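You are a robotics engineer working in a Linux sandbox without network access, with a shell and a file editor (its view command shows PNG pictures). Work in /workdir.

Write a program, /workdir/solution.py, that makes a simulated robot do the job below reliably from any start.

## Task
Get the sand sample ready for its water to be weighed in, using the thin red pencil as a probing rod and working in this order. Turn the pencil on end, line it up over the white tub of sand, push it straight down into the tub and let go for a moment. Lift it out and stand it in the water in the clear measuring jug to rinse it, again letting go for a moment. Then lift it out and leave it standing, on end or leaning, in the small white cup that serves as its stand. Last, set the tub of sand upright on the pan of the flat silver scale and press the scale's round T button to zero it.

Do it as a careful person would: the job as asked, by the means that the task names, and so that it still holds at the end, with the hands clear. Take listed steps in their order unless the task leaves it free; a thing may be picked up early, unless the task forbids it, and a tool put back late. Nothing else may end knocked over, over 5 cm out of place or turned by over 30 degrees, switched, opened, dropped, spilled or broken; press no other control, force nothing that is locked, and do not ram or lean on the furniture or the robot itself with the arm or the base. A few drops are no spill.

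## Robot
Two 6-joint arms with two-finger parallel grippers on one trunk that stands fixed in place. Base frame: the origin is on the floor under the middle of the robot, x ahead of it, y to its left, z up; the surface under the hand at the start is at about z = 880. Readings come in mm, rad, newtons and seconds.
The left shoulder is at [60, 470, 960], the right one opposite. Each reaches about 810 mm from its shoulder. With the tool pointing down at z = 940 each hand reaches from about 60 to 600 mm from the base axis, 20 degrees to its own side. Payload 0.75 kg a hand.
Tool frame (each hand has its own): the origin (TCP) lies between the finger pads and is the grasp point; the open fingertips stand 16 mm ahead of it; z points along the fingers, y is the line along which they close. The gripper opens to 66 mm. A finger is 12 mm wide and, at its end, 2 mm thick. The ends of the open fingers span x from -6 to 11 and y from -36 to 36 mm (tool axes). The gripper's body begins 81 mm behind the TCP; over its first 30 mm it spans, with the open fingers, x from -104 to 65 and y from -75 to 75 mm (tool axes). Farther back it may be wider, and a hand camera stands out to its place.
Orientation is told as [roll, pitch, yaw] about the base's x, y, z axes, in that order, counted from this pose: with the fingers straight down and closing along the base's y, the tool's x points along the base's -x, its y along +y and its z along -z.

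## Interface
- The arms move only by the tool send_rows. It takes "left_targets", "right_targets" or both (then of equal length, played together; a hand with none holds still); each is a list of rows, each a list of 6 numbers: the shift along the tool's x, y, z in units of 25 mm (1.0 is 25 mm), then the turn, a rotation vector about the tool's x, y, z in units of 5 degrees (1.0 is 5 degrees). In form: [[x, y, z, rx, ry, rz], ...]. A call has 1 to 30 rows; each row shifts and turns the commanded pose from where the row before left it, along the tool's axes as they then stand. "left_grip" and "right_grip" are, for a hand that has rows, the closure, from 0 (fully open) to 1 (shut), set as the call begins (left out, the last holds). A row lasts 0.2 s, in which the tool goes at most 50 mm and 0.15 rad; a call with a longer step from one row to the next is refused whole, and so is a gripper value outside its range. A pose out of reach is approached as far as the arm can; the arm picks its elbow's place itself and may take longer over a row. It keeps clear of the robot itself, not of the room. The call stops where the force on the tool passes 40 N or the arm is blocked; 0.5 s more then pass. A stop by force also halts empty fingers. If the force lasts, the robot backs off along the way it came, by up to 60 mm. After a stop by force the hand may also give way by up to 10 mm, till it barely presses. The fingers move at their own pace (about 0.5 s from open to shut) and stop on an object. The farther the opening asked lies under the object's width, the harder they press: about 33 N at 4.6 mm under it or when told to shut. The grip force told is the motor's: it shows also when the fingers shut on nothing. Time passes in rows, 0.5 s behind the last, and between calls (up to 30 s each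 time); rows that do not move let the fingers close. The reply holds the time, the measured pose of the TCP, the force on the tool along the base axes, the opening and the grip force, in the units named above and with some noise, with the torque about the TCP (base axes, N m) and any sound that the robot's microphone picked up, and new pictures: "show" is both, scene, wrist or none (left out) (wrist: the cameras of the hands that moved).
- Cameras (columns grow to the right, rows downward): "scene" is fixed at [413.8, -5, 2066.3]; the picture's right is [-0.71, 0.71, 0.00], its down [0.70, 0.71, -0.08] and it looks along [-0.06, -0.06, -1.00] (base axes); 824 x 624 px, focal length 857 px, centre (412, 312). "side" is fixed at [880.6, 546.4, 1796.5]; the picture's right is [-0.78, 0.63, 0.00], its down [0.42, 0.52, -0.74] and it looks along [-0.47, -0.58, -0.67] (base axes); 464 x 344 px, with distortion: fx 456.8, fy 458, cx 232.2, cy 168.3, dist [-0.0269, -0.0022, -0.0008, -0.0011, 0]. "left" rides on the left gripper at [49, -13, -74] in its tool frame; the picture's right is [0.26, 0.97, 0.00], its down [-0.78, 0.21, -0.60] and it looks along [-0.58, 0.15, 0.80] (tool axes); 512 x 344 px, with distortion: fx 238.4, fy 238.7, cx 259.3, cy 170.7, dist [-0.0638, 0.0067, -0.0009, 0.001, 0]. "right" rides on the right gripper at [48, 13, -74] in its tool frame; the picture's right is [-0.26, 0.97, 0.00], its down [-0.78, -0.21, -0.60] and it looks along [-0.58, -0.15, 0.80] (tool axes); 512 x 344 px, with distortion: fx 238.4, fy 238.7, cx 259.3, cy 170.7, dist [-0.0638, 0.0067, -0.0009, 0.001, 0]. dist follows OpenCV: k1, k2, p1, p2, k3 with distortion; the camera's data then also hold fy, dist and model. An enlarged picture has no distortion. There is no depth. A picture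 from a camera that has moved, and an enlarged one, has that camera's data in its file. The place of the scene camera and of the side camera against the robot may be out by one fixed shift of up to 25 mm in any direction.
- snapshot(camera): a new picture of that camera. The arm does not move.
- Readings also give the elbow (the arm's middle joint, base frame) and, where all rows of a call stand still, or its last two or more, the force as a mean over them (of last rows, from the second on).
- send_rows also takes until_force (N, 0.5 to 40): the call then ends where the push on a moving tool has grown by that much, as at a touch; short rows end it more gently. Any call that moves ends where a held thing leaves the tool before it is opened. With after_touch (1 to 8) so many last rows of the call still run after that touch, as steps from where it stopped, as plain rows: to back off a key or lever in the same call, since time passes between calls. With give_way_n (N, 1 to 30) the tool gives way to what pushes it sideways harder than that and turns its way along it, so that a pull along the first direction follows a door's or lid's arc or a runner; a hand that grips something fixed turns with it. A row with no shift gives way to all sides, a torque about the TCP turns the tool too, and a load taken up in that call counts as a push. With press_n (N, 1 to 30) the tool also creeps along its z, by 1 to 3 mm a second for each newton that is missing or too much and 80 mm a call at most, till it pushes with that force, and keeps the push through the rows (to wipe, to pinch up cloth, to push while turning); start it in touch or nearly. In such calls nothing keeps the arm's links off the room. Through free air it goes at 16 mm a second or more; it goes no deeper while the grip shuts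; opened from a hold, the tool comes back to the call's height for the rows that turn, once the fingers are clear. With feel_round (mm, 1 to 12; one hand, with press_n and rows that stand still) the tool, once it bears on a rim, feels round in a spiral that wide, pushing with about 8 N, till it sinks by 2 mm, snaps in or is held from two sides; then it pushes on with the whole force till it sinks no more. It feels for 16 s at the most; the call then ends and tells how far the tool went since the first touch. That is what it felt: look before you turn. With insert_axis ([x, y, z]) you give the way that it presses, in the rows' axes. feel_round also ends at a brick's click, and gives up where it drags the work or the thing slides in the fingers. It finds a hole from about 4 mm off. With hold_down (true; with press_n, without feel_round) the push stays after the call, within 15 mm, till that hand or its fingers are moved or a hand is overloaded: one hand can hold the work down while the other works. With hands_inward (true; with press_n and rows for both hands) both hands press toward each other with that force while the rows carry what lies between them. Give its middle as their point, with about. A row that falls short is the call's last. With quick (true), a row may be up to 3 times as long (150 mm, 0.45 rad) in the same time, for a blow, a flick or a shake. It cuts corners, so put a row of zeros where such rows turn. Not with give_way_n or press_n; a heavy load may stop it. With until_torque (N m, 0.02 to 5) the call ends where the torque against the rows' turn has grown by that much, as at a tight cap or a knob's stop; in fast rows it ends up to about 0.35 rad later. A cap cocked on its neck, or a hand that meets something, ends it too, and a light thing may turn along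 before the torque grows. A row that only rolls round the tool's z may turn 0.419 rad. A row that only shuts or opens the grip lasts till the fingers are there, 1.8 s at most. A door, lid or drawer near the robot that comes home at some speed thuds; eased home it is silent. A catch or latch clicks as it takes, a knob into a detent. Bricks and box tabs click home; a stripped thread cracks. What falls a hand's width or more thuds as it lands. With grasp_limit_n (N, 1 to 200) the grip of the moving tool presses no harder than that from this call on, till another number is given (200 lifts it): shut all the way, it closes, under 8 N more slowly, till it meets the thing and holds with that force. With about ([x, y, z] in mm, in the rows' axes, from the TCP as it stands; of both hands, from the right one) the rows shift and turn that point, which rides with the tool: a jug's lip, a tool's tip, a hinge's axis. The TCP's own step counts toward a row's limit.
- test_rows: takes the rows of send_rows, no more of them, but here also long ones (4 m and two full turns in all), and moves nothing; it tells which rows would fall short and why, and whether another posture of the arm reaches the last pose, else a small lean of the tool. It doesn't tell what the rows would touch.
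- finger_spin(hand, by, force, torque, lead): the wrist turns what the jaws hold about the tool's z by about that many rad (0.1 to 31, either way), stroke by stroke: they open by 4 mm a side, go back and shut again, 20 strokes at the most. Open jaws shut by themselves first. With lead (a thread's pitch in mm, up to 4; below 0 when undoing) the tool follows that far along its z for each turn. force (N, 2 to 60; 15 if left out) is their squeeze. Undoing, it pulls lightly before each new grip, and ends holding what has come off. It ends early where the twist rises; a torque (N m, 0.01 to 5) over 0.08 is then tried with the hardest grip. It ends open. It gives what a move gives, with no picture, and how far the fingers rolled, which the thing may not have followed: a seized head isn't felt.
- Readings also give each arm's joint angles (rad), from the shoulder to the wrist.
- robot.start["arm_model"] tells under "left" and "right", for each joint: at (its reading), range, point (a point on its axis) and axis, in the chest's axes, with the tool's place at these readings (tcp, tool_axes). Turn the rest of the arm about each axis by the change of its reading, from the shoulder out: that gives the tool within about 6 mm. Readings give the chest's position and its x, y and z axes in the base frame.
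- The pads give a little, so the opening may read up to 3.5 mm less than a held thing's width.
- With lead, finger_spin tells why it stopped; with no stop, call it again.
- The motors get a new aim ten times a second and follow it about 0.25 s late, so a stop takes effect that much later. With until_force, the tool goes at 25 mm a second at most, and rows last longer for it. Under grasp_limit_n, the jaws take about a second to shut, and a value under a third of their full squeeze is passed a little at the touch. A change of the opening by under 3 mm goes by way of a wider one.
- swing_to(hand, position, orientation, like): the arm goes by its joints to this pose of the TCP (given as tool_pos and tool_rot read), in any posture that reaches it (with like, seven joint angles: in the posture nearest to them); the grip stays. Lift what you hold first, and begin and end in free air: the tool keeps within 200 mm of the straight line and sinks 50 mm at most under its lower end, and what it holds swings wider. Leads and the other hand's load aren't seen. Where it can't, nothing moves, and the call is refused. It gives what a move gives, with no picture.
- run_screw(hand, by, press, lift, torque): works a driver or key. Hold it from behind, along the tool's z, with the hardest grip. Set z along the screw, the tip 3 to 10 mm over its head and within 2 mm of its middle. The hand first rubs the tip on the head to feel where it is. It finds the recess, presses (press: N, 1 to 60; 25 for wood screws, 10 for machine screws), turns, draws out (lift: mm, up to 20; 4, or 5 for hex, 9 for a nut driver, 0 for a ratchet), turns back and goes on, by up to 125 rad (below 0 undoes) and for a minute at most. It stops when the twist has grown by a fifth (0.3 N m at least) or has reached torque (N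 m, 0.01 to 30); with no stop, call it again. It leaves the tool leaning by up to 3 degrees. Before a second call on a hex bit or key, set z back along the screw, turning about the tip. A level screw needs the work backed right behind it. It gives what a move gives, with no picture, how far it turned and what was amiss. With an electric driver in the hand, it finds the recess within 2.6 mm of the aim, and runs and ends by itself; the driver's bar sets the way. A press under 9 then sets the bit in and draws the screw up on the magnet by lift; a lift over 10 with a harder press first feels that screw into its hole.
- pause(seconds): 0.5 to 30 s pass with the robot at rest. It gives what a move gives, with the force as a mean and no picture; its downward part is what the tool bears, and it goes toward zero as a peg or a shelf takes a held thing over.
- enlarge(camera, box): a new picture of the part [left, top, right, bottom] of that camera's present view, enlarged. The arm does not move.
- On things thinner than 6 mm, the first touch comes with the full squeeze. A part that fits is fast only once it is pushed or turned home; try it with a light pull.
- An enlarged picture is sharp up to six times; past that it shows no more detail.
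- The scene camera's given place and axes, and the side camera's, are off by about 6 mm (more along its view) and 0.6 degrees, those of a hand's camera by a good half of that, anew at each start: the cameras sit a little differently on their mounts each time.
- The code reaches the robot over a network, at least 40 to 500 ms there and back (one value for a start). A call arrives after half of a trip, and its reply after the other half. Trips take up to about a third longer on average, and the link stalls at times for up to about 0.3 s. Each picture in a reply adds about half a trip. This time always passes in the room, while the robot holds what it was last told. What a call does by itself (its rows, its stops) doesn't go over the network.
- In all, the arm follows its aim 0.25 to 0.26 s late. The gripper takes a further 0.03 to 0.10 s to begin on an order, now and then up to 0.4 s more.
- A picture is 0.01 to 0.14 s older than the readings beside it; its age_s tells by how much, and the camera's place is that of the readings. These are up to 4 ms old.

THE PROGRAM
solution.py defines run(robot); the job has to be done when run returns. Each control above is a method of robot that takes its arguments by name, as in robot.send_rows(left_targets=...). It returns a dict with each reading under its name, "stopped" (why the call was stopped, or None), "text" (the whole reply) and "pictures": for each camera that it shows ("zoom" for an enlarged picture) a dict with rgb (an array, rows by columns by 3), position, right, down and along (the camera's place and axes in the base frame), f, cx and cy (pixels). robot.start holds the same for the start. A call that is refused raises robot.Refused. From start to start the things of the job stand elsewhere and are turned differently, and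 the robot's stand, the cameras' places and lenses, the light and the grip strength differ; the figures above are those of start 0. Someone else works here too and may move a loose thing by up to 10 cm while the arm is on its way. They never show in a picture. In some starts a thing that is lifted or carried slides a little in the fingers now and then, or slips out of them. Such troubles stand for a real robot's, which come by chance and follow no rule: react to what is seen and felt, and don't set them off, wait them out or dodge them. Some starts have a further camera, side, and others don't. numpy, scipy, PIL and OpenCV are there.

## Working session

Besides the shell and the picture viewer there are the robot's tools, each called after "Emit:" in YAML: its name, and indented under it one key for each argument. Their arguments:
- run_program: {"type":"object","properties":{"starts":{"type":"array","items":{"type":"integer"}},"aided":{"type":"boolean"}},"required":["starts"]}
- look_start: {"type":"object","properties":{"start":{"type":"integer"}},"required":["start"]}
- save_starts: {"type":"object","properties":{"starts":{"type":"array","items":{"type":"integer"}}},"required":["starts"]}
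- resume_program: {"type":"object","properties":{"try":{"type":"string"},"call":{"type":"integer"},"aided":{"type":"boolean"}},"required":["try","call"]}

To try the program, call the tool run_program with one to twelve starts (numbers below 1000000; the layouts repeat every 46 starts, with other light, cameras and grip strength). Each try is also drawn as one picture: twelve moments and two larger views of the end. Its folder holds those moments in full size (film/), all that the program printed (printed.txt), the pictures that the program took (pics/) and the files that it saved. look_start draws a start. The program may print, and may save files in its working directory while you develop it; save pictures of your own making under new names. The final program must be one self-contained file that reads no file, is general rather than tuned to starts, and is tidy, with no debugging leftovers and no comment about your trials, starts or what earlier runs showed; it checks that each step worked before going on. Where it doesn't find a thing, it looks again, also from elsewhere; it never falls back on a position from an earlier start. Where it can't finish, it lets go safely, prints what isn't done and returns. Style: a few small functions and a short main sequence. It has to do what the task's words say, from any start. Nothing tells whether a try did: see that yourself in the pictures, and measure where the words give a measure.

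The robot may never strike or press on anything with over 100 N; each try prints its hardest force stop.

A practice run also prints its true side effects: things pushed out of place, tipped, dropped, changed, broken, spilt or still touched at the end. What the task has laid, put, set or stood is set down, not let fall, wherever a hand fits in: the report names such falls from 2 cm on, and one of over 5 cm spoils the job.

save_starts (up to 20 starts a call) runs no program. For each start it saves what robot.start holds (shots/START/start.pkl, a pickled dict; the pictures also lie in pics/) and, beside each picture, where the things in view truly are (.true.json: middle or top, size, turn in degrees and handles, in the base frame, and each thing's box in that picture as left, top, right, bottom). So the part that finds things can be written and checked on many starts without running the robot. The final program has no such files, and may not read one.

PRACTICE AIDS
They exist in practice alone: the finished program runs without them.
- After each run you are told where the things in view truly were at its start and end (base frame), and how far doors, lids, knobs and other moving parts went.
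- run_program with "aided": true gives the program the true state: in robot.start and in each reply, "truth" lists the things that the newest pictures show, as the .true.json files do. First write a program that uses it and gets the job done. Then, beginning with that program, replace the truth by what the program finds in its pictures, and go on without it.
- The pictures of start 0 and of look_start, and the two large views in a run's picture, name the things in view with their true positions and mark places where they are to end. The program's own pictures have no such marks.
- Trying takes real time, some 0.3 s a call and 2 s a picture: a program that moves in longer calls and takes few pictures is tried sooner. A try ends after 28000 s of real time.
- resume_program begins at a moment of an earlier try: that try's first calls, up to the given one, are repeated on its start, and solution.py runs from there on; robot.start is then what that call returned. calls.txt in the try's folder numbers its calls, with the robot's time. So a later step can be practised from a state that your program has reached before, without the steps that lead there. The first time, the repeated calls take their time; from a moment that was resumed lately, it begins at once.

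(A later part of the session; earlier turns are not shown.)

```bash
cd /workdir; sed -n 1,560p solution.py
```

```text
"""Probe the sand with the pencil, rinse it, stand it in its cup, then put the tub on the scale and zero it.

Lengths are in mm, angles in degrees, poses are 4 x 4 matrices. All places are told in the overhead
camera's frame; each hand finds itself in that frame by matching the grain of the bench.
"""
import itertools
from collections import namedtuple
from contextlib import suppress
from functools import cached_property

import cv2
import numpy as np
from scipy.optimize import least_squares
from scipy.spatial.transform import Rotation

BENCH, PAN = 880.0, 898.0
PENCIL = 168.0                      # from the middle of its rounded foot to the end of the eraser
FOOT = 887.0                        # the height of that middle on the floor of a vessel
Thing = namedtuple("Thing", "name radius rim")
VESSELS = TUB, JUG, CUP = Thing("tub", 60, 965), Thing("jug", 60, 1025), Thing("cup", 33, 965)
SCALE = Thing("scale", 100, PAN)
X, Y, Z = np.eye(3)
RANDOM = np.random.default_rng(0)


class Trouble(Exception):
    """A step did not work out."""


class NoWay(Trouble):
    """No move could be planned for a step."""


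# ---------------------------------------------------------------- geometry

def length(v):
    return np.linalg.norm(v, axis=-1)


def unit(v):
    return v / length(v)[..., None]


def bearing(v):
    return np.degrees(np.arctan2(v[..., 1], v[..., 0]))


def move(v):
    poses = np.tile(np.eye(4), np.shape(v)[:-1] + (1, 1))
    poses[..., :3, 3] = v
    return poses


def turn(axis, angle=1.0):
    v = np.asarray(angle, float)[..., None] * axis
    poses = move(0 * v)
    poses[..., :3, :3] = Rotation.from_rotvec(v.reshape(-1, 3), degrees=True).as_matrix().reshape(v.shape + (3,))
    return poses


def origin(pose):
    return pose[..., :3, 3]


def placed(pose, points):
    """Points that are given in the pose's axes, in the outer frame."""
    return points @ np.swapaxes(pose[..., :3, :3], -1, -2) + origin(pose)[..., None, :]


def twist(a, b):
    """The rotation vector from pose a to pose b, in a's axes."""
    m = np.swapaxes(a[..., :3, :3], -1, -2) @ b[..., :3, :3]
    return Rotation.from_matrix(m.reshape(-1, 3, 3)).as_rotvec(degrees=True).reshape(m.shape[:-1])


def blend(a, b, share):
    return move(share * (origin(b) - origin(a))) @ a @ turn(twist(a, b), share)


def steps(a, b, mm, degrees):
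    count = int(max(length(origin(b) - origin(a)) / mm, length(twist(a, b)) / degrees)) + 1
    return [blend(a, b, (i + 1) / count) for i in range(count)]


def pointing(start, end, side):
    """Poses at start whose z points to end, with their x toward side."""
    z = unit(end - start)
    y = unit(np.cross(z, side))
    poses = move(start)
    poses[..., :3, :3] = np.stack([np.cross(y, z), y, z], -1)
    return poses


def tipped(poses, pivot, toward, angle):
    """The poses tilted about the pivot, so that their top goes toward a direction."""
    return move(pivot) @ turn(unit(np.cross(Z, toward)), angle) @ move(-pivot) @ poses


def search(score, start, spread, rounds=14, count=400):
    """Cross-entropy search for the values with the highest score."""
    best, cover = np.array(start, float), np.diag(np.square(spread, dtype=float))
    for _ in range(rounds):
        trials = np.vstack([best, RANDOM.multivariate_normal(best, cover, count)])
        scores = score(trials)
        leaders = trials[np.argsort(-scores)[:count // 12]]
        best, cover = leaders[0], 0.2 * cover + np.cov(leaders.T)
    return best, scores.max()


# ---------------------------------------------------------------- cameras

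class View:
    """A picture with its camera."""

    def __init__(self, picture):
        self.rgb, self.dist = picture["rgb"], picture.get("dist", np.zeros(5))
        self.focal = np.array([picture["f"], picture.get("fy", picture["f"])])
        self.centre = np.array([picture["cx"], picture["cy"]])
        self.pose = move(picture["position"])
        axes = np.column_stack([picture[name] for name in ("right", "down", "along")])
        self.pose[:3, :3] = Rotation.from_matrix(axes).as_matrix()

    def pixels(self, points):
        p = (points - origin(self.pose)) @ self.pose[:3, :3]
        x, y = np.moveaxis(p[..., :2] / np.maximum(p[..., 2:], 1), -1, 0)
        k1, k2, p1, p2, k3 = self.dist
        r = np.minimum(x * x + y * y, 3)
        gain = 1 + r * (k1 + r * (k2 + r * k3)) + 2 * p1 * y + 2 * p2 * x
        return np.stack([x * gain + p2 * r, y * gain + p1 * r], -1) * self.focal + self.centre

    @cached_property
    def edges(self):
        """The edges' direction as a doubled angle; faint edges count nearly as much as strong ones."""
        smooth = blur(np.log(self.rgb + 10.0), 0.7)
        slope = (cv2.Sobel(smooth, -1, 1, 0) + 1j * cv2.Sobel(smooth, -1, 0, 1)) / 8
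        field = (slope ** 2).mean(-1) / ((abs(slope) ** 2).mean(-1) + 0.02 ** 2)
        return np.dstack([field.real, field.imag])

    @cached_property
    def redness(self):
        red, green, blue = np.moveaxis(np.float32(self.rgb), -1, 0)
        return blur((red - 2 * green + blue) / (red + green + blue + 60), 0.7)


def sample(image, pixels):
    u = np.clip(pixels.reshape(-1, *pixels.shape[-2:]) - 0.5, -1e4, 1e4).astype(np.float32)
    values = [cv2.remap(image, u[i:i + 30000], None, cv2.INTER_LINEAR) for i in range(0, len(u), 30000)]
    return np.concatenate(values).reshape(pixels.shape[:-1] + image.shape[2:])


def blur(image, sigma):
    return cv2.GaussianBlur(np.float32(image), (0, 0), sigma)


def brightness(rgb):
    return np.log(rgb.mean(-1, dtype=np.float32) + 10)


def grid(xs, ys, z):
    return np.stack(np.broadcast_arrays(*np.meshgrid(xs, ys), z), -1).astype(float)


def strokes(corners, count):
    """Short strokes spread evenly along a line through the corners."""
    corners = np.array(corners, float)
    run = np.r_[0, np.cumsum(length(np.diff(corners, axis=0)))]
    at = (np.arange(count) + 0.5) * run[-1] / count + [[-0.5], [0.5]]
    return np.stack([np.interp(at, run, axis) for axis in corners.T], -1)


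def circle(radius, z, count=36):
    return strokes(origin(turn(Z, np.arange(361)) @ move([radius, 0, z])), count)


def box(x0, x1, y0, y1, z, count):
    return strokes([[x0, y0, z], [x1, y0, z], [x1, y1, z], [x0, y1, z], [x0, y0, z]], count)


def edge_match(views, outline, sigma):
    """A score for poses: how well the outline's strokes lie on edges of the views."""
    fields = [blur(view.edges, sigma) for view in views]

    def score(poses):
        total = 0
        for view, field in zip(views, fields):
            a, b = (view.pixels(placed(poses, ends)) for ends in outline)
            (x, y), seen = np.moveaxis(b - a, -1, 0), sample(field, (a + b) / 2)
            total += (((y * y - x * x) * seen[..., 0] - 2 * x * y * seen[..., 1]) / (x * x + y * y + 1e-9)).mean(-1)
        return total / len(views)

    return score


# ---------------------------------------------------------------- finding the hands

PLANE = grid(np.arange(130, 920), np.arange(-520, 560), BENCH)
FINGERTIPS = np.array([[[15.1, -40.7, -8.3], [7.9, -34.7, 17.7], [-1.6, -32.7, 17.7], [-0.6, -32.7, -2.3]],
                       [[16.1, 33.3, -8.3], [7.9, 33.3, 17.7], [-1.6, 33.3, 17.7], [-6.9, 33.3, -2.3]]])


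def grain(view):
    """The fine pattern of the bench as seen from straight above, and where it is bare wood."""
    top = sample(view.rgb, view.pixels(PLANE))
    red, green, blue = np.moveaxis(top + 1.0, -1, 0)
    bare = cv2.erode(np.float32((red > 0.95 * blue) & (red < 1.35 * green) & (green > 60)), np.ones((5, 5)))
    fine, coarse = (blur(brightness(top) * bare, sigma) / (blur(bare, sigma) + 1e-4) for sigma in (1.2, 5))
    return np.clip((fine - coarse) * bare, -0.06, 0.06), bare


def match_grain(view, known, reach, half):
    """Points of the bench where the view shows them, and where they are in the known pattern."""
    pattern, bare = grain(view)
    near = length(PLANE - origin(view.pose)) < 560
    pairs = []
    for i, j in itertools.product(*(range(70, size - 70, half) for size in bare.shape)):
        patch, around = (np.s_[i - r:i + r, j - r:j + r] for r in (half, half + reach))
        if near[i, j] and bare[patch].mean() > 0.7:
            fit = cv2.matchTemplate(known[around], pattern[patch], cv2.TM_CCOEFF_NORMED)
            _, best, _, (x, y) = cv2.minMaxLoc(fit)
            if best > 0.4 and 0 < min(x, y) and max(x, y) < 2 * reach:
                peak = [(a - c) / (a - 2 * b + c) / 2 for a, b, c in (fit[y, x - 1:x + 2], fit[y - 1:y + 2, x])]
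                pairs.append([PLANE[i, j], PLANE[i, j] + [x - reach + peak[0], y - reach + peak[1], 0]])
    return np.reshape(pairs, (-1, 2, 3)).swapaxes(0, 1)


def mount_camera(views, camera, mirror):
    """The true place of a hand's camera on the tool, from the outline of the open fingers in its views."""
    def contrast(errors):
        corners = views[0].pixels(placed(hand @ move(-errors[:, None]), FINGERTIPS * [1, mirror, 1]))
        edges = np.diff(corners, axis=2)
        out = 1.5 * mirror * edges[..., ::-1] * [[[1, -1]], [[-1, 1]]] / length(edges)[..., None]
        on = corners[:, :, :-1] + np.multiply.outer(np.linspace(0.1, 0.9, 6), edges)
        return sum(np.tanh(sample(image, on + out) - sample(image, on - out)).mean((0, 2, 3)) for image in images)

    hand, images = views[0].pose @ np.linalg.inv(camera), [blur(brightness(view.rgb), 1) for view in views]
    return move(search(contrast, np.zeros(3), [3, 3, 4], count=800)[0]) @ camera


# ---------------------------------------------------------------- finding the things

BUTTON = np.array([-105, -65, 901.])
DISPLAY = grid(np.arange(-119, -91, 0.5), np.arange(-31, 31, 0.5), PAN)
SPOUT = strokes([[x, y, JUG.rim] for x, y in ((-46, -38), (-68, -9.5), (-71, 0), (-68, 9.5), (-46, 38))], 15)
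HANDLE_AND_SPOUT = np.hstack([SPOUT] + [strokes([[62, y, 1020], [87, y, 1017]], 6) for y in (-9.5, 9.5)])
OUTLINES = {
    SCALE: np.hstack([box(-132.6, 96.2, -98.7, 98.7, PAN, 40), box(-117, -93, -30, 30, PAN, 12),
                      circle(9, 0, 8) + BUTTON]),
    TUB: np.hstack([circle(59, 964), circle(51, 898, 24)]),
    CUP: np.hstack([circle(32.5, 964), circle(26, 883, 24)]),
    JUG: np.hstack([circle(59, 1025), circle(50, 932, 24), circle(41, 898, 16), circle(48, 880, 16)]),
}
# Where the pencil's red ends: a point (toward the camera, sideways, along), the way out of the red, a weight.
RED_EDGES = np.array([[0, 3.7 * side, along, 0, side, 0, 1] for side in (-1, 1)
                      for along in (*range(16, 146, 11), 162, 166)]
                     + [[3.5, 0, 10, 0, 0, -1, 2], [3.5, 0, 146, 0, 0, 1, 3], [3.5, 0, 159, 0, 0, -1, 3],
                        [-3, 0, 169, -0.5, 0, 0.9, 3]])


def fit_outline(views, thing, places, lift=0):
    """The best pose and its score, searching from the likeliest of the places (x, y, heading)."""
    def poses(v):
        return move(v * [1, 1, 0] + lift * Z) @ turn(Z, v[..., 2])

    coarse, fine = (edge_match(views, OUTLINES[thing], sigma) for sigma in (3, 1))
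    parts = np.array_split(places, len(places) // 4000 + 1)
    ranks = np.argsort(-np.concatenate([coarse(poses(part)) for part in parts]))
    fits = [search(lambda v: fine(poses(v)), places[i], [3, 3, 3 * (thing is SCALE)], 10, 150) for i in ranks[:8]]
    values, score = max(fits, key=lambda fit: fit[1])
    return poses(values), score


def around(pose, reach):
    """Places (x, y, heading) on a grid round the pose."""
    offsets = np.arange(-reach, reach + 1, 4)
    return grid(pose[0, 3] + offsets, pose[1, 3] + offsets, bearing(pose[:3, 0])).reshape(-1, 3)


def find_mixer(views):
    """Tubes round the mixer, from the near corner of its green foot, if that is to be seen."""
    red, green, blue = np.moveaxis(np.float32([sample(v.rgb, v.pixels(PLANE + 20 * Z)) for v in views]), -1, 0)
    painted = ((green > 1.2 * red + 8) & (green > blue)).any(0) & (PLANE[..., 1] > 100)
    x, y, _ = PLANE[cv2.erode(np.uint8(painted), np.ones((9, 9))) > 0].T
    return [[x.min() + back, y[x < x.min() + 40].min() + 105, -99, 115, BENCH, 1320] for back in (105, 235) if len(x)]


def display(view, scale):
    return blur(sample(brightness(view.rgb), view.pixels(placed(scale, DISPLAY))), 1.5)


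def pencil_match(views, ends, step):
    """How well pencils, given by their foot and a second point, fit the red in the views."""
    total = 0
    for view in views:
        poses = pointing(ends[:, 0], ends[:, 1], origin(view.pose) - ends[:, 0])
        inside, outside = (sample(view.redness, view.pixels(placed(poses, RED_EDGES[:, :3] + way * RED_EDGES[:, 3:6])))
                           for way in (-step, step))
        total += np.tanh((inside - outside) / (0.5 * abs(inside) + 0.08)) @ RED_EDGES[:, 6]
    return total / RED_EDGES[:, 6].sum() / len(views)


def fit_pencil(views, guesses, spread, doubt, axes=np.eye(4)):
    """The pencil's foot and a second point of it, in these axes, and the score of the fit."""
    def score(step):
        return lambda v: pencil_match(views, placed(axes, v.reshape(-1, 2, 3)), step) - doubt(v.reshape(-1, 2, 3))

    guesses = guesses.reshape(-1, 6)
    rough = [search(score(3.7), guesses[i], spread, 6) for i in np.argsort(-score(3.7)(guesses))[:5]]
    values, best = search(score(1.8), max(rough, key=lambda fit: fit[1])[0], np.minimum(spread, 2), 16)
    return values.reshape(2, 3), best


def fit_held(views, tool, hold):
    """How the pencil now sits in the fingers. It lies between the pads, and most likely as it did before."""
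    def doubt(ends):
        top = ends[:, 0] + 150 * unit(ends[:, 1] - ends[:, 0])
        slid, swung = top - known[1], ends[:, 0] - top - known[0] + known[1]
        change = np.log1p((length(slid) / 4) ** 2) + np.log1p((length(swung) / 8) ** 2)
        return 0.04 * change + (top[:, 1] / 15) ** 2 + (swung[:, 1] / 35) ** 2

    known = placed(np.linalg.inv(hold), np.outer([0, 150], Z)) * [1, 0, 1]
    guesses = known + RANDOM.normal(size=(4000, 2, 3)) * [[50, 0, 50], [5, 0, 5]] * RANDOM.random((4000, 1, 1))
    along = unit(guesses[:, 1] - guesses[:, 0])
    guesses[:, 1] -= along * RANDOM.normal(size=(4000, 1)) * RANDOM.random((4000, 1)) * 12
    guesses[:, 0] = guesses[:, 1] - 150 * along
    ends, score = fit_pencil(views, guesses, [4, 2, 4, 2, 1, 2], doubt, tool)
    if score < 0.1:
        raise Trouble("the pencil is not to be seen in the hand")
    return np.linalg.inv(pointing(*ends, hold[0, :3]))


class Bench:
    """What is known of the bench: its pattern, where the things stand, and where the pencil is."""

    def __init__(self, robot):
        self.robot, self.sunk, self.things, self.mixer = robot, 0.0, {}, []
        self.pencil, self.pencil_in, self.pencil_views, self.stood_in = None, None, [], None

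    def learn(self):
        """Take in the bench's pattern and the scale's zero from an overview, whose height the scale's size tells."""
        view = self.overview()
        match, scale = edge_match([view], OUTLINES[SCALE], 1), self.find(SCALE, [view], [])
        error, _ = search(lambda v: match(move(v[:, :3]) @ scale @ turn(Z, v[:, 3])), np.zeros(4), [3, 3, 12, .5], 20)
        self.zero = display(view, move(error[:3]) @ scale @ turn(Z, error[3]))[10:-10, 10:-10]
        self.sunk, view.pose = self.sunk + error[2], move(-error[2] * Z) @ view.pose
        self.pattern = grain(view)[0]
        return view

    def zoom(self, pixel):
        """The quarter of the overhead picture round a pixel, at twice its sharpness."""
        plain = self.robot.start["pictures"]["scene"]["rgb"]
        size = np.array(plain.shape[1::-1]) // 2
        x, y = corner = np.int32(np.clip(pixel - size / 2, 0, size))
        reply = self.robot.enlarge(camera="scene", box=np.r_[corner, corner + size].tolist())
        view = View(reply["pictures"]["zoom"])
        gain = np.median((plain[y:y + size[1], x:x + size[0]] + 1.0) / (view.rgb[::2, ::2] + 1.0), (0, 1))
        view.rgb, view.pose = np.uint8(np.clip(view.rgb * gain, 0, 255)), move(-self.sunk * Z) @ view.pose
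        return view

    def closeup(self, thing):
        return self.zoom(View(self.robot.start["pictures"]["scene"]).pixels(self.place(thing) + thing.rim * Z))

    def overview(self):
        quarters = [[self.zoom(np.array([x, y])) for x in (0, 9999)] for y in (0, 9999)]
        view = quarters[0][0]
        view.rgb = np.vstack([np.hstack([quarter.rgb for quarter in row]) for row in quarters])
        return view

    def place(self, thing):
        return origin(self.things[thing])

    def fit(self, thing, views, places, others, lift=0):
        """The thing's best pose and its score, from those of the places where none of the others stands."""
        for other in set(others) - {thing, SCALE} if thing in VESSELS else ():
            places = places[length((places - self.place(other))[:, :2]) > 70]
        return fit_outline(views, thing, places, lift)

    def find(self, thing, views, others):
        headings = (-24, -12, 0, 12, 24) if thing is SCALE else (0,)
        places = np.vstack([grid(range(200, 820, 5), range(-360, 440, 5), h).reshape(-1, 3) for h in headings])
        pose, score = self.fit(thing, views, places, others)
        if score < 0.3 / len(views):
            raise Trouble(f"the {thing.name} is not to be seen")
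        if thing is TUB and length(origin(pose) - self.place(SCALE)) < SCALE.radius:
            pose, _ = self.fit(TUB, views, around(pose, 4), others, PAN - BENCH)
        if thing is JUG:
            pose = pose @ turn(Z, edge_match(views, HANDLE_AND_SPOUT, 1)(pose @ turn(Z, np.arange(360))).argmax())
        return pose

    def survey(self, views):
        for count, thing in enumerate(OUTLINES):
            self.things[thing] = self.find(thing, views, list(OUTLINES)[:count])

    def check(self, thing, views):
        """Refine a thing's place from near by; it must not have been moved."""
        known = self.things[thing]
        (pose, score), (_, elsewhere) = (self.fit(thing, views, around(known, reach), self.things, known[2, 3])
                                         for reach in (4, 120))
        if score < max(0.1, elsewhere / 1.25):
            raise Trouble(f"the {thing.name} is no longer where it was")
        self.things[thing] = pose

    def shows_zero(self, view):
        return cv2.matchTemplate(display(view, self.things[SCALE]), self.zero, cv2.TM_CCOEFF_NORMED).max() > 0.85

    def pencil_guesses(self, view, vessel):
        """Pencils that lean on the vessel's rim or, without a vessel, lie along the red on the bench."""
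        if vessel:
            radii = np.column_stack([0.8 * np.sqrt(RANDOM.random(6000)), np.ones(6000)]) * (vessel.radius - 6)
            ends = origin(turn(Z, RANDOM.uniform(0, 360, radii.shape)) @ move(radii[..., None] * X))
            return ends + self.place(vessel) + np.outer([FOOT, vessel.rim], Z)
        top = sample(view.redness, view.pixels(PLANE + 4 * Z))
        red = PLANE[blur(top, 1) - cv2.morphologyEx(top, cv2.MORPH_OPEN, np.ones((13, 13))) > 0.08] + 4 * Z
        a, b = RANDOM.choice(np.vstack([red, PLANE[::99, ::99].reshape(-1, 3) + 4 * Z]), (2, 20000))
        a, b = (end[abs(length(b - a) - 110) < 40] for end in (a, b))
        return placed(pointing((a + b) / 2, b, Z), np.outer([-80, 80], Z))

    def fit_resting(self, views, vessel, guesses=None):
        def off_rim(ends):
            gap = length((ends[:, 1] - self.place(vessel))[:, :2]) - vessel.radius + 6
            return (gap / 25) ** 2 + ((ends[:, 0, 2] - FOOT) / 25) ** 2

        def under_vessel(ends):
            points = np.linspace(ends[:, 0], ends[:, 1], 5)
            return sum((length((points - self.place(v))[..., :2]) < v.radius - 12).any(0) for v in VESSELS)

        if guesses is None:
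            guesses = np.vstack([self.pencil_guesses(view, vessel) for view in views])
        return fit_pencil(views, guesses, [3, 3, bool(vessel), 3, 3, 0], off_rim if vessel else under_vessel)

    def find_pencil(self, views, vessels):
        fits = {vessel: self.fit_resting(views, vessel) for vessel in vessels}
        vessel = max(fits, key=lambda vessel: fits[vessel][1])
        ends, _ = fits[vessel]
        if max(pencil_match([view], ends[None], 2.5)[0] for view in views) < (0.35 if vessel else 0.45):
            raise Trouble("the pencil is not to be seen")
        self.pencil, self.pencil_in, self.pencil_views = pointing(*ends, -Z), vessel, views

    def check_pencil(self, view):
        """Refine the pencil's pose by a new view from near by; it must not have been moved."""
        reach = (self.pencil_in.rim - self.pencil[2, 3]) / self.pencil[2, 2] if self.pencil_in else 160
        scatter = RANDOM.normal(size=(3000, 2, 3)) * RANDOM.random((3000, 2, 1)) * [10, 10, 0]
        guesses = placed(self.pencil, np.outer([0, reach], Z)) + scatter
        self.pencil_views = self.pencil_views + [view]
        ends, _ = self.fit_resting(self.pencil_views, self.pencil_in, guesses)
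        elsewhere = ends if self.pencil_in else self.fit_resting([view], None)[0]
        here, there = pencil_match([view], np.array([ends, elsewhere]), 2.5)
        if here < max(0.15, there - 0.2):
            raise Trouble("the pencil is no longer where it was")
        self.pencil = pointing(*ends, self.pencil[:3, 0])

    def obstacles(self, handled=(), carried=None):
        """Upright tubes (x, y, inner and outer radius, bottom, top); things not being handled get a margin."""
        tubes = list(self.mixer)
        for thing, pose in self.things.items():
            margin, (x, y, lift) = 0 if thing in handled else 4, origin(pose)
            if thing in VESSELS and thing is not carried:
                tubes.append([x, y, thing.radius - 3 - margin, thing.radius + margin, BENCH, thing.rim + lift + margin])
            if thing is JUG:
                tubes += [[x, y, -99, 13, BENCH, 1023] for x, y, _ in placed(pose, np.outer([-60, 73, 90], X))]
            if thing is SCALE and margin:
                corners = placed(pose, grid([-75, 40], [-42, 42], 0).reshape(-1, 3))
                tubes += [[x, y, -99, 72, BENCH, PAN + 3] for x, y, _ in corners]
        if self.pencil_in not in (None, *handled):
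            tubes += [[x, y, -99, 14, BENCH, z + 10] for x, y, z in placed(self.pencil, np.outer([115, 140, 165], Z))]
        return tubes


# ---------------------------------------------------------------- arms

UPPER_ARM, FOREARM, HAND = 305.9, 300.0, 199.8
JOINT_RANGE = np.array([[-170, -170, 20, -172, 8, -172], [170, -10, 160, 172, 123, 172]])
LIKELY_ERRORS = np.array([25, 25, 8, 0.5, 0.5, 0.5, 0.6, 0.8, 0.8, 2, 1.5, 3])      # shift, turn, joint readings
PARKED = np.array([0., -105, 85, 0, 105, 0])
SIGHTINGS = np.array([[-35, -86, 67, 0, 109, -5], [-50, -90, 85, 45, 60, 110], [-15, -85, 80, -45, 65, -110]])
OPEN, AJAR, LOOSE = 66, 30, 11


def forward(q):
    """The tool's pose from the shoulder, for these joint angles."""
    q = np.moveaxis(q, -1, 0)
    wrist = turn(Z, q[0]) @ turn(Y, q[1]) @ move(UPPER_ARM * X) @ turn(Y, q[2]) @ move(FOREARM * X)
    return wrist @ turn(X, q[3]) @ turn(Y, q[4]) @ turn(X, q[5]) @ turn(Y, 90) @ move(HAND * Z)


def inverse(pose):
    v = origin(pose @ move(-HAND * Z))
    span, rise = length(v), np.degrees(np.arctan2(v[..., 2], length(v[..., :2])))
    upper, fore = (np.degrees(np.arccos(np.clip((a * a + span ** 2 - b * b) / (2 * a * span), -1, 1)))
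                   for a, b in ((UPPER_ARM, FOREARM), (FOREARM, UPPER_ARM)))
    m = turn(Y, rise - fore) @ turn(Z, -bearing(v)) @ pose @ turn(Y, -90)
    wrist = np.degrees([np.arctan2(m[..., 1, 0], -m[..., 2, 0]), np.arccos(np.clip(m[..., 0, 0], -1, 1)),
                        np.arctan2(m[..., 0, 1], m[..., 0, 2])])
    return np.stack([bearing(v), -rise - upper, upper + fore, *wrist], -1)


def slack(q):
    """How far the joints are from their limits."""
    return np.minimum(q - JOINT_RANGE[0], JOINT_RANGE[1] - q).min(-1)


class Arm:
    """One arm. Its joints lag by their friction and its readings are off, and both are made up for here."""

    def __init__(self, robot, side):
        self.robot, self.side, self.reply = robot, side, robot.start
        self.shoulder = np.add(robot.start["arm_model"][side]["point"][1], robot.start["chest position"])
        self.camera = np.linalg.inv(self.reading) @ View(robot.start["pictures"][side]).pose
        self.errors, self.sights = np.zeros(12), []
        self.hold, self.load = None, np.zeros((0, 4))      # the tool in the held thing's axes, and that thing's body
        self.way_back = []                                 # the poses that lead back to where it was taken
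        self.restart()

    def restart(self):
        self.command, self.q, self.resting = self.reading, self.angles, self.angles
        self.way, self.trim = np.zeros(6), np.zeros(6)

    @property
    def reading(self):
        roll, pitch, yaw = np.degrees(self.reply[self.side + "_tool_rot"])
        return move(self.reply[self.side + "_tool_pos"]) @ turn(Z, yaw) @ turn(Y, pitch) @ turn(X, roll) @ turn(Y, 180)

    @property
    def angles(self):
        return inverse(move(-self.shoulder) @ self.reading)

    @property
    def width(self):
        return self.reply[self.side + "_gripper_width"]

    @property
    def pose(self):
        return self.pose_at(self.angles)

    @property
    def base(self):
        return move(self.shoulder + self.errors[:3]) @ turn(self.errors[3:6])

    @property
    def tubes(self):
        """The hand and the forearm as obstacles for the other arm."""
        wrist, elbow = origin(self.pose @ move(-HAND * Z)), self.reply[self.side + "_elbow"]
        points = np.vstack([np.linspace(origin(self.pose), wrist, 3), np.linspace(wrist, elbow, 3)[1:]])
        return [[x, y, -99, 80, z - 80, z + 80] for x, y, z in points]

    def pose_at(self, q):
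        return self.base @ forward(q + self.errors[6:])

    def joints(self, pose):
        return inverse(np.linalg.inv(self.base) @ pose) - self.errors[6:]

    def send(self, path, **options):
        rows = [[*origin(np.linalg.inv(a) @ b) / 25, *twist(a, b) / 5] for a, b in zip([self.command] + path, path)]
        for first in range(0, len(rows), 30):
            options[self.side + "_targets"] = np.array(rows[first:first + 30]).tolist()
            self.reply = self.robot.send_rows(**options)
            if self.reply["stopped"]:
                self.restart()
                raise Trouble(f"the {self.side} arm stopped: {self.reply['stopped']}")
        self.command = path[-1]
```

```bash
cd /workdir; sed -n 560,1109p solution.py
```

```text
    def lead(self, q):
        """How far each joint's command must lie ahead for the joint to get to q."""
        dragged = np.clip(self.resting, q - 0.09, q + 0.09)
        self.way = np.where(dragged == self.resting, self.way, np.sign(dragged - self.resting))
        self.resting = dragged
        hand = origin(forward(q) @ move(-0.7 * HAND * Z))
        lever = (length(hand[:2]) + 0.5 * UPPER_ARM * np.cos(np.radians(q[1]))) / 500
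        friction, sag = np.array([[.19, .49 + .56 * lever, .4, .25, .23, .2], [0, 1.3 * lever - .37, .05, 0, .2, 0]])
        return friction * self.way - sag + self.trim

    def follow(self, route):
        path = [self.command]
        for self.q in route:
            path += steps(path[-1], move(self.shoulder) @ forward(self.q + self.lead(self.q)), 45, 8)
        self.send(path[1:])

    def line(self, goal, mm=12):
        route = self.joints(np.array(steps(self.pose_at(self.q), goal, mm, mm / 3)))
        if slack(route).min() < -2 or abs(np.diff(route, axis=0, prepend=[self.q])).max() > 30:
            raise Trouble(f"the {self.side} arm cannot reach there")
        self.follow(route)

    def travel(self, goal, obstacles):
        """Swing to the goal's joint angles, by the shortest of many bent routes that keeps clear."""
        if abs(goal - self.q).max() < 0.1:
            return
        share = np.linspace(0, 1, int(abs(goal - self.q).max() / 6) + 6)[1:, None]
        bends = RANDOM.normal(size=(120, 1, 6)) * [8, 12, 12, 8, 12, 8] * np.linspace(0, 2, 120)[:, None, None]
        routes = self.q + share * (goal - self.q) + np.sin(share * np.pi) * bends
        gaps = clearance(self.pose_at(routes), np.vstack([hand_body(self.width), self.load]), obstacles)
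        cost = (np.maximum(30 - gaps, 0) ** 2).mean(1) + length(bends[:, 0]) + 1e3 * (slack(routes).min(1) < -2)
        self.follow(routes[cost.argmin()])

    def settle(self, within=1.5):
        """Take out what error is left, in free air."""
        for _ in range(4):
            if length(origin(self.pose_at(self.q)) - origin(self.pose)) < within:
                break
            self.resting, error = self.angles, self.q - self.angles
            self.trim = np.clip(self.trim + 0.8 * error * (abs(error) > 0.06), -2, 2)
            self.follow([self.q])

    def ease(self):
        """Stop pressing on whatever the hand has met."""
        self.resting, self.way = self.angles, np.zeros(6)
        self.follow([self.angles])

    def touch_down(self, pose):
        """Sink to a pose in which the fingertips meet the bench, aiming lower while the hand stays above it."""
        for depth in (4, 7, 10):
            self.line(move(-depth * Z) @ pose, 5)
            if origin(self.pose)[2] < origin(pose)[2] + 0.5:
                break
        self.ease()

    def grip(self, width, seconds=0.8):
        self.send([self.command] * round(seconds / 0.2), **{self.side + "_grip": 1 - width / OPEN})

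    def take(self, thing, body, thickness):
        """Shut the fingers on a thing that has this pose and this body in its own axes."""
        self.grip(0)
        if not 1 < self.width < thickness:
            raise Trouble(f"the {self.side} hand shut to {self.width} mm")
        self.carry(np.linalg.inv(thing) @ self.pose, body)
        self.way_back = [self.pose]

    def carry(self, hold, body):
        self.hold, self.load = hold, held(hold, body)

    def lift(self, goal):
        self.line(goal)
        self.way_back.insert(0, goal)

    def let_go(self, width=OPEN):
        self.hold, self.load = None, np.zeros((0, 4))
        self.grip(width, 0.6)

    def shot(self):
        self.send([self.command] * 2, show="wrist")
        return View(self.reply["pictures"][self.side]), self.angles

    def learn(self, bench, view, angles):
        """Fit the arm's errors to where this view, and those before it, show the pattern of the bench."""
        def misses(errors, scale):
            self.errors = errors
            seen = unit(placed(np.linalg.inv(self.pose_at(qs) @ self.camera), points))
            pixels = view.focal[0] * (seen - rays)
            damped = pixels / (1 + (length(pixels)[..., None] / scale) ** 2) ** 0.4
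            return np.r_[(damped * 0.7 ** np.arange(len(qs)).clip(0, 3)[:, None, None]).ravel(), errors / LIKELY_ERRORS]

        earlier = self.sights
        for reach, half, scale in ((44, 24, 6), (12, 20, 2), (5, 16, 1)):
            view.pose = self.pose_at(angles) @ self.camera
            shown, known = match_grain(view, bench.pattern, reach, half)
            if len(known) > 25:
                some = np.linspace(0, len(known) - 1, 80).astype(int)
                self.sights = [(angles, unit(placed(np.linalg.inv(view.pose), shown[some])), known[some])] + earlier
                qs, rays, points = map(np.array, zip(*self.sights))
                self.errors = least_squares(misses, self.errors, x_scale=LIKELY_ERRORS, args=[scale], max_nfev=15).x
        view.pose = self.pose_at(angles) @ self.camera
        return view

    def look(self, bench):
        return self.learn(bench, *self.shot())

    def sightings(self, bench):
        """Pictures of the bench from high up, in three postures."""
        mirror, shots = np.sign(self.shoulder[1]), []
        for q in SIGHTINGS * [mirror, 1, 1, mirror, 1, mirror]:
            self.travel(q, bench.obstacles())
            shots.append(self.shot())
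        self.travel(PARKED, bench.obstacles())
        return shots

    def calibrate(self, bench):
        """Find the camera on the hand by the open fingers, and the hand in the room by the bench."""
        shots = self.sightings(bench)
        self.camera = mount_camera([view for view, _ in shots], self.camera, np.sign(self.shoulder[1]))
        return [self.learn(bench, *shot) for shot in shots]



# ---------------------------------------------------------------- planning

PAD, TIP = 2.5, 18                  # the fingers' middle line along the tool's x, and their end along its z
RINSING_SIDE = np.array([60, 470, 0])
OVER_BENCH = 370                    # an x that is well clear of the bench's near edge
CARRY = 42                          # how high over the bench the tub is carried
SPINS = turn(Z, np.arange(0, 360, 10))
PENCIL_BODY = np.array([[0, 0, along, 4] for along in np.linspace(0, PENCIL - 4, 15)])
TUB_BODY = np.array([[*origin(spin @ move([32, 0, z])), 28] for spin in SPINS[::4] for z in (908, 940)])


def hand_body(*widths):
    """Spheres (x, y, z, radius) that fill the hand, with the fingers at each of these openings."""
    spheres = []
    for width, back in itertools.product(widths, (0, 4, 9, 16, 25, 35, 47, 61, 77)):
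        half, radius = 6 + back / 3, min(1 + back / 5, 13)
        for x, side in itertools.product((radius - half, 0, half - radius), (-1, 1)):
            spheres.append([PAD + x, side * (width / 2 + radius), TIP - 1 - back, radius])
    spheres += [[x, y, -96, 20] for x in (-16, 16) for y in range(-60, 61, 24)]
    spheres += [[-72, 0, -110, 32], [-92, 0, -110, 32], [-85, 0, -130, 32], [53, -13, -89, 19], [53, 13, -89, 19]]
    return np.array(spheres + [[0, 0, z, 52] for z in (-130, -165, -200)])


def held(hold, body):
    """The spheres of a held thing in the tool's axes."""
    return np.column_stack([placed(np.linalg.inv(hold), body[:, :3]), body[:, 3]])


def clearance(poses, body, obstacles):
    """The least gap between the body at each pose and the bench or the obstacles."""
    x, y, z = np.moveaxis(placed(poses, body[:, :3]), -1, 0).astype(np.float32)
    gap = z - (BENCH - 6)
    for middle_x, middle_y, inner, outer, low, top in np.float32(obstacles):
        radius = np.sqrt((x - middle_x) ** 2 + (y - middle_y) ** 2)
        a, b = np.maximum(inner - radius, radius - outer), np.maximum(low - z, z - top)
        gap = np.minimum(gap, np.where((a > 0) & (b > 0), np.sqrt(a * a + b * b), np.maximum(a, b)))
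    return (gap - body[:, 3]).min(-1)


def path_cost(arm, path, body, obstacles, shares=(0.35, 0.7, 1)):
    """The cost of each of many paths through the given poses: infinite where it is not reached or not clear."""
    path = np.array([path[0]] + [blend(a, b, share) for a, b in zip(path, path[1:]) for share in shares])
    q = arm.joints(path)
    room = slack(q).min(0)
    fine = (room > 4) & (abs(np.diff(q, axis=0)) < 45).all((0, -1))
    gap = np.zeros(room.shape)
    gap[fine] = clearance(path[:, fine], body, obstacles).min(0)
    return np.where(gap > 1, 60 / np.maximum(room, 1) + 25 / np.clip(gap, 1, 20), np.inf)


def cheapest(options, aim):
    """The rest of the option (cost, ...) that costs least."""
    cost, *choice = min(options, key=lambda option: option[0], default=[np.inf])
    if cost == np.inf:
        raise NoWay(f"there is no clear way to {aim}")
    return choice


def backed_off(poses):
    return move(25 * Z) @ poses @ move(-45 * Z)


def lifted_out(bench, arm, poses, hold, vessel):
    """The poses moved so that the pencil's foot hangs over the vessel; far ones are reached by leaning it."""
    if vessel is None:
        inward = np.clip([OVER_BENCH, arm.shoulder[1], 0] - origin(poses), -25, 25) * [1, 1, 0]
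        return move(110 * Z + inward) @ poses
    mouth = bench.place(vessel) + (vessel.rim + 24) * Z
    return tipped(move(mouth - origin(poses @ np.linalg.inv(hold))) @ poses, mouth, arm.shoulder - mouth,
                  0 if vessel is TUB else 18)


def straightened(poses, hold):
    """The tool's poses with the pencil's last four degrees of lean taken out."""
    pencils = poses @ np.linalg.inv(hold)
    return tipped(poses, origin(pencils), pencils[..., :3, 2], -4)


def pencil_holds(source, target):
    """Ways to hold the pencil (the tool in its axes), each with its cost; the better values are listed first."""
    def hold(along, angle, depth, roll):
        return move(along * Z) @ turn(Y, 180 - angle) @ turn(Z, roll) @ move([-PAD, 0, -depth])

    alongs = (152, 158, 143, 130, 118) if source is JUG else (140, 150, 128, 116)
    alongs = (152, 155, 158, 143) if target is JUG else alongs
    angles = (45, 30, 60, 15, 75, 90) if source else (78, 90, 102, 65, 114)
    for (i, along), (j, angle), roll in itertools.product(enumerate(alongs), enumerate(angles), (180, 0)):
        depth = 11 if source else TIP - 4 + 5 / abs(np.tan(np.radians(angle)))
        yield hold(along, angle, depth, roll), i + j / 2 + 2 * (roll == 0)


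def stand_options(bench, arm, hold, vessel):
    """Tool poses that leave the pencil leaning toward the arm in the vessel, and their costs.

    It stays just short of the rim, as it would spring away if it were pressed there. In the jug
    the lean is small and clear of the spout: a flatter pencil slides down under the rim.
    """
    middle = bench.place(vessel) + FOOT * Z
    toward = bearing(RINSING_SIDE - middle) + (np.arange(-20, 21, 20) if vessel is TUB else np.arange(-80, 81, 20))
    if vessel is JUG:
        toward = toward[np.cos(np.radians(toward - bearing(bench.things[JUG][:3, 0]))) > -0.5]
    offsets = np.array({TUB: [0], JUG: [19], CUP: [0, -12]}[vessel])[:, None]
    leans = 4 if vessel is TUB else np.degrees(np.arctan2(vessel.radius - 9 - offsets, vessel.rim - FOOT))
    pencils = move(middle) @ turn(Z, toward) @ move(offsets[..., None] * X) @ turn(Y, leans)
    poses = (pencils[..., None, :, :] @ SPINS @ hold).reshape(-1, 4, 4)
    straight = move(12 * Z) @ straightened(poses, hold)
    path = [backed_off(poses), poses, straight, lifted_out(bench, arm, straight, hold, vessel)]
    costs = path_cost(arm, path, hand_body(6, 18, AJAR), bench.obstacles([vessel, bench.pencil_in]))
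    return poses, costs + 5 * abs(poses[:, 2, 1])


def plan_pick(bench, arms, target):
    """The arm, and the tool's pose in the pencil's axes, that best serve to bring the pencil to the target."""
    source, options = bench.pencil_in, [(np.inf,)]
    for arm, (hold, cost) in itertools.product(arms, pencil_holds(source, target)):
        holds = (SPINS if source else turn(Z, [bearing(-bench.pencil[2, :2])])) @ hold
        picks = bench.pencil @ holds
        path = [backed_off(picks), picks, lifted_out(bench, arm, picks, holds, source)]
        costs = cost + path_cost(arm, path, hand_body(6, 18, AJAR), bench.obstacles([source]))
        costs += 3 * abs(picks[:, 2, 1]) + np.maximum(65 - arm.joints(picks)[:, 2], 0) / 10
        if costs.min() < min(option[0] for option in options):
            stands, standing = stand_options(bench, arm, hold, target)
            swing = abs(arm.joints(picks)[:, None] - arm.joints(stands)).max(-1) / 100
            costs = costs + (standing + swing).min(1)
            options.append((costs.min(), arm, holds[costs.argmin()]))
    return cheapest(options, "take the pencil")


def plan_stand(bench, arm, vessel):
    poses, costs = stand_options(bench, arm, arm.hold, vessel)
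    swing = abs(arm.joints(lifted_out(bench, arm, poses, arm.hold, vessel)) - arm.q).max(-1) / 30
    return cheapest(zip(costs + swing, poses), f"stand the pencil in the {vessel.name}")[0]


def plan_watch(bench, arm, other, point):
    """Joint angles that let the arm's camera see the point, if possible side-on to the other hand."""
    sides, ranges, heights = np.reshape(np.meshgrid(range(-70, 71, 10), (290, 340, 400), (1090, 1130)), (3, -1))
    around_point = move(point * [1, 1, 0]) @ turn(Z, bearing(arm.shoulder - point) + sides)
    places = origin(around_point @ move(np.outer(ranges, X) + np.outer(heights, Z)))
    poses = pointing(places, point, -Z) @ turn(Y, 20)
    head_on = 1 - abs(unit(places - point) @ other.pose[:3, 1])
    q, body = arm.joints(poses), hand_body(OPEN) + [0, 0, 0, 35]
    costs = path_cost(arm, [poses], body, bench.obstacles() + other.tubes) + ranges / 100 + 5 * head_on
    costs += np.maximum(abs(q[:, 0]) - 80, 0) + abs(sides) / 70 + 0.5 * RANDOM.random(len(q))
    return cheapest(zip(costs, q), "look from the side")[0]


def carry_path(poses, ends, side):
    """The way of the tub from one pose to another: up, over with a bend to one side, and down."""
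    start, end = (move((CARRY - lift) * Z) @ p for p, lift in ((poses, 0), (ends, PAN - BENCH)))
    return [start, move(side * unit(np.cross(Z, origin(end) - origin(start)))) @ blend(start, end, 0.5), end]


def wall_holds(tilt, roll):
    """Holds all round the tub's wall: the fingers lean with it, and their sunk part lies evenly on its curve."""
    along, depth = 24 * np.tan(np.radians(tilt)), 30 - abs(tilt) / 8
    hold = move([0, 55, TUB.rim]) @ turn(X, -7) @ move([along, 0, -depth]) @ turn(Y, 180 - tilt)
    return SPINS @ hold @ turn(Z, roll) @ move([-PAD, 0, -TIP])


def plan_tub(bench, arms):
    """The arm, its hold on the tub's wall, its pose from the pan's middle at the end, and the bend of the way."""
    options = [(np.inf,)]
    tub, pan = move(bench.place(TUB)), move(bench.place(SCALE) + (PAN - BENCH) * Z)
    tilts = (0, 20, -20, 35, -35, 45, -45, 55, -55)
    for short, tilt, arm, roll in itertools.product((0, 12, 24), tilts, arms, (0, 180)):
        cost, holds = short / 12 + abs(tilt) / 15 + (roll == 180), wall_holds(tilt, roll)
        finals = move(short * unit((arm.shoulder - origin(pan)) * [1, 1, 0])) @ holds
        taking, putting = (path_cost(arm, [move(55 * Z) @ poses, poses], hand_body(48), tubes) for poses, tubes in
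                           ((tub @ holds, bench.obstacles([TUB])), (pan @ finals, bench.obstacles(carried=TUB))))
        i, j = np.nonzero(np.isfinite(taking[:, None] + putting) & (SPINS[:, :3, 0] @ SPINS[:, :3, 0].T > 0.49))
        body = np.vstack([hand_body(6), held(holds[0], TUB_BODY)])
        for side in (0, -60, 60, -120, 120) if len(i) and cost < min(option[0] for option in options) else ():
            path = carry_path(tub @ holds[i], pan @ finals[j], side)
            costs = (cost + abs(side) / 100 + taking[i] + putting[j] + length(twist(path[0], path[2])) / 60
                     + path_cost(arm, path, body, bench.obstacles([SCALE], TUB), np.arange(1, 7) / 6))
            options.append((costs.min(), arm, holds[i[costs.argmin()]], finals[j[costs.argmin()]], side))
    return cheapest(options, "carry the tub to the scale")


def plan_press(bench, arms):
    """The arm, and the pose in the scale's axes that sets its shut fingertips on the button."""
    options = []
    for arm, tilt in itertools.product(arms, (10, 20, 30, 40)):
        poses = move(BUTTON) @ SPINS @ turn(Y, 180 - tilt) @ move([-PAD - 4, 0, -TIP])
        path = [move(lift * Z) @ bench.things[SCALE] @ poses for lift in (60, 0)]
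        costs = path_cost(arm, path, hand_body(24), bench.obstacles([SCALE])) + tilt / 15
        options.append((costs.min(), arm, poses[costs.argmin()]))
    return cheapest(options, "press the button")


# ---------------------------------------------------------------- the job

def park(bench, arms):
    for arm in arms:
        arm.travel(PARKED, bench.obstacles())


def watch(bench, helper, arm, thing):
    """A picture of the thing from the side, taken by the free hand."""
    helper.travel(plan_watch(bench, helper, arm, bench.place(thing) + thing.rim * Z), bench.obstacles() + arm.tubes)
    return helper.look(bench)


def take_pencil(bench, arms, arm, hold):
    park(bench, set(arms) - {arm})
    arm.travel(arm.joints(backed_off(bench.pencil @ hold)), bench.obstacles())
    bench.check_pencil(arm.look(bench))
    arm.grip(AJAR, 0.2)
    arm.line(blend(backed_off(bench.pencil @ hold), bench.pencil @ hold, 0.65))
    arm.settle()
    bench.check_pencil(arm.look(bench))
    if bench.pencil_in:
        arm.line(bench.pencil @ hold, 5)
        arm.settle(1)
    else:
        arm.touch_down(bench.pencil @ hold)
    arm.take(bench.pencil, PENCIL_BODY, 8)
    source, bench.pencil_in, bench.stood_in = bench.pencil_in, None, None
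    arm.lift(lifted_out(bench, arm, arm.pose, arm.hold, source))


def check_hold(bench, arm, helper, vessel):
    """See where the vessel is and how the pencil now sits in the fingers."""
    views = [watch(bench, helper, arm, vessel), arm.look(bench), bench.closeup(vessel)]
    if arm.width < 1:
        raise Trouble("the pencil has slipped out")
    arm.carry(fit_held(views, arm.pose, arm.hold), PENCIL_BODY)
    bench.check(vessel, views)


def line_up(bench, arm, helper, vessel):
    """Bring the pencil's foot over the vessel. Returns the hand's pose there, and its goal in the vessel."""
    for checked in (False, True):
        goal = plan_stand(bench, arm, vessel)
        over = lifted_out(bench, arm, straightened(goal, arm.hold), arm.hold, vessel)
        arm.travel(arm.joints(over), bench.obstacles([vessel]) + helper.tubes)
        arm.settle(3)
        if not checked:
            check_hold(bench, arm, helper, vessel)
    return over, goal


def stand_pencil(bench, arm, helper, vessel):
    """Lower the pencil to the vessel's floor, lean it, let go and see that it stands."""
    over, goal = line_up(bench, arm, helper, vessel)
    straight = straightened(goal, arm.hold)
    bench.check(vessel, [helper.look(bench), bench.closeup(vessel)])
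    arm.line(move(12 * Z) @ straight)
    arm.look(bench)
    arm.line(move(8 * Z) @ straight)
    arm.settle()
    arm.line(straight, 4)
    arm.line(goal, 4)
    arm.ease()
    if arm.width < 1:
        raise Trouble("the pencil has slipped out")
    for width in [OPEN] if vessel is TUB else [LOOSE, AJAR]:
        arm.let_go(width)
    bench.stood_in = vessel
    arm.line(over if vessel is TUB else backed_off(arm.pose), 25)
    arm.grip(OPEN, 4 if vessel is TUB else 1)
    view = watch(bench, helper, arm, vessel)
    park(bench, [helper, arm])
    overview = bench.overview()
    bench.survey([overview])
    bench.find_pencil([view, overview], [vessel])


def bring_pencil(bench, arms, vessel):
    if all(arm.hold is None for arm in arms):
        take_pencil(bench, arms, *plan_pick(bench, arms, vessel))
    stand_pencil(bench, *sorted(arms, key=lambda arm: arm.hold is None), vessel)


def move_pencil(bench, arms, vessel):
    """Stand the pencil in the vessel. Where no hold leads there, it is first stood anew in the vessel before."""
    for _ in range(4):
        if bench.pencil_in is bench.stood_in is vessel:
            return
        try:
            bring_pencil(bench, arms, vessel)
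        except NoWay:
            bring_pencil(bench, arms, JUG if vessel is CUP else TUB)
    raise Trouble(f"the pencil leans out of the way to the {vessel.name}")


def set_down(arm, pose):
    arm.line(move(15 * Z) @ pose)
    arm.settle(3)
    arm.line(move(-8 * Z) @ pose, 4)
    arm.ease()
    arm.let_go(48)
    arm.line(move(55 * Z) @ pose)
    arm.let_go()


def tub_on_pan(bench):
    return length((bench.place(TUB) - bench.place(SCALE))[:2]) < 36


def move_tub(bench, arms):
    if tub_on_pan(bench):
        return
    arm, hold, final, side = plan_tub(bench, arms)
    helper, = set(arms) - {arm}
    arm.travel(arm.joints(move(bench.place(TUB) + 55 * Z) @ hold), bench.obstacles())
    arm.grip(48, 0.2)
    bench.check(TUB, [watch(bench, helper, arm, TUB), arm.look(bench), bench.closeup(TUB)])
    park(bench, [helper])
    arm.line(move(bench.place(TUB) + 38 * Z) @ hold)
    arm.settle()
    bench.check(TUB, [arm.look(bench), bench.closeup(TUB)])
    pick = move(bench.place(TUB)) @ hold
    arm.line(pick, 8)
    arm.take(move(bench.place(TUB)), TUB_BODY, 18)
    for pose in carry_path(pick, move(bench.place(SCALE) + (PAN - BENCH) * Z) @ final, side):
        arm.lift(pose)
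        arm.settle(4)
    bench.check(SCALE, [arm.look(bench), bench.closeup(SCALE)])
    set_down(arm, move(bench.place(SCALE) + (PAN - BENCH) * Z) @ final)
    bench.things[TUB] = move(bench.place(SCALE) + (PAN - BENCH) * Z)
    look_round(bench, arms)
    if not tub_on_pan(bench):
        raise Trouble("the tub is not on the pan")


def zero_scale(bench, arms):
    move_pencil(bench, arms, CUP)
    move_tub(bench, arms)
    arm, press = plan_press(bench, arms)
    arm.travel(arm.joints(move(50 * Z) @ bench.things[SCALE] @ press), bench.obstacles())
    bench.check(SCALE, [arm.look(bench), bench.closeup(SCALE)])
    press = bench.things[SCALE] @ press
    arm.grip(0)
    arm.line(move(15 * Z) @ press)
    arm.settle()
    arm.line(move(-8 * Z) @ press, 4)
    arm.line(move(50 * Z) @ press, 20)
    arm.let_go()
    near = arm.look(bench)
    park(bench, arms)
    if not (bench.shows_zero(bench.closeup(SCALE)) or bench.shows_zero(near)):
        raise Trouble("the scale does not show zero")


def put_back(arm):
    *way, end = arm.way_back
    for pose in way:
        arm.line(pose)
    set_down(arm, end)


def withdraw(bench, arm):
    """Get the hand clear. It keeps the pencil, but puts the tub back."""
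    if arm.hold is None or arm.width < 1:
        arm.let_go(np.clip(arm.width, AJAR, OPEN))
        if origin(arm.pose)[2] < 1100:
            arm.line(move(45 * Z) @ arm.pose @ move(-20 * Z))
        arm.let_go()
    elif len(arm.load) == len(TUB_BODY):
        put_back(arm)
    else:
        foot = origin(arm.pose @ np.linalg.inv(arm.hold))
        for vessel in VESSELS:
            if length((foot - bench.place(vessel))[:2]) < vessel.radius and foot[2] < vessel.rim + 10:
                arm.line(lifted_out(bench, arm, arm.pose, arm.hold, vessel))


def empty_hands(bench, arms):
    """Put what the hands hold back where it was taken, and park them."""
    for arm in arms:
        with suppress(Trouble, arm.robot.Refused):
            withdraw(bench, arm)
            if arm.hold is not None:
                arm.travel(arm.joints(arm.way_back[0]), bench.obstacles())
                put_back(arm)
            park(bench, [arm])


def look_round(bench, arms):
    """Find all things anew from above or, failing that, with the help of the free hands' cameras."""
    def find_all(views):
        bench.survey(views)
        if len(free) == len(arms):
            bench.find_pencil(views, [None, *VESSELS])

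    free = [arm for arm in arms if arm.hold is None]
    park(bench, arms)
    try:
        find_all([bench.overview()])
    except Trouble:
        find_all([arm.learn(bench, *shot) for arm in free for shot in arm.sightings(bench)] + [bench.overview()])


def get_ready(bench, arms):
    park(bench, arms)
    bench.mixer = find_mixer([bench.learn(), *arms[0].calibrate(bench)])
    arms[1].calibrate(bench)
    look_round(bench, arms)


def run(robot):
    bench, arms = Bench(robot), [Arm(robot, side) for side in ("left", "right")]
    todo = [("finding the things", get_ready), ("probing the sand", move_pencil, TUB),
            ("rinsing the pencil", move_pencil, JUG), ("standing the pencil in its cup", move_pencil, CUP),
            ("setting the tub on the scale", move_tub), ("zeroing the scale", zero_scale)]
    troubles, lost = 0, False
    while todo and troubles < 8:
        name, step, *details = todo[0]
        try:
            if lost and step is not get_ready:
                for arm in arms:
                    with suppress(Trouble):
                        withdraw(bench, arm)
                look_round(bench, arms)
            lost = False
            step(bench, arms, *details)
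            print("Done:", todo.pop(0)[0])
        except (Trouble, robot.Refused, ValueError) as trouble:
            print(f"While {name}: {trouble}")
            troubles, lost = troubles + 1, True
            if isinstance(trouble, NoWay):
                empty_hands(bench, arms)
    if todo:
        empty_hands(bench, arms)
        print("Not done:", ", ".join(name for name, *_ in todo))
```

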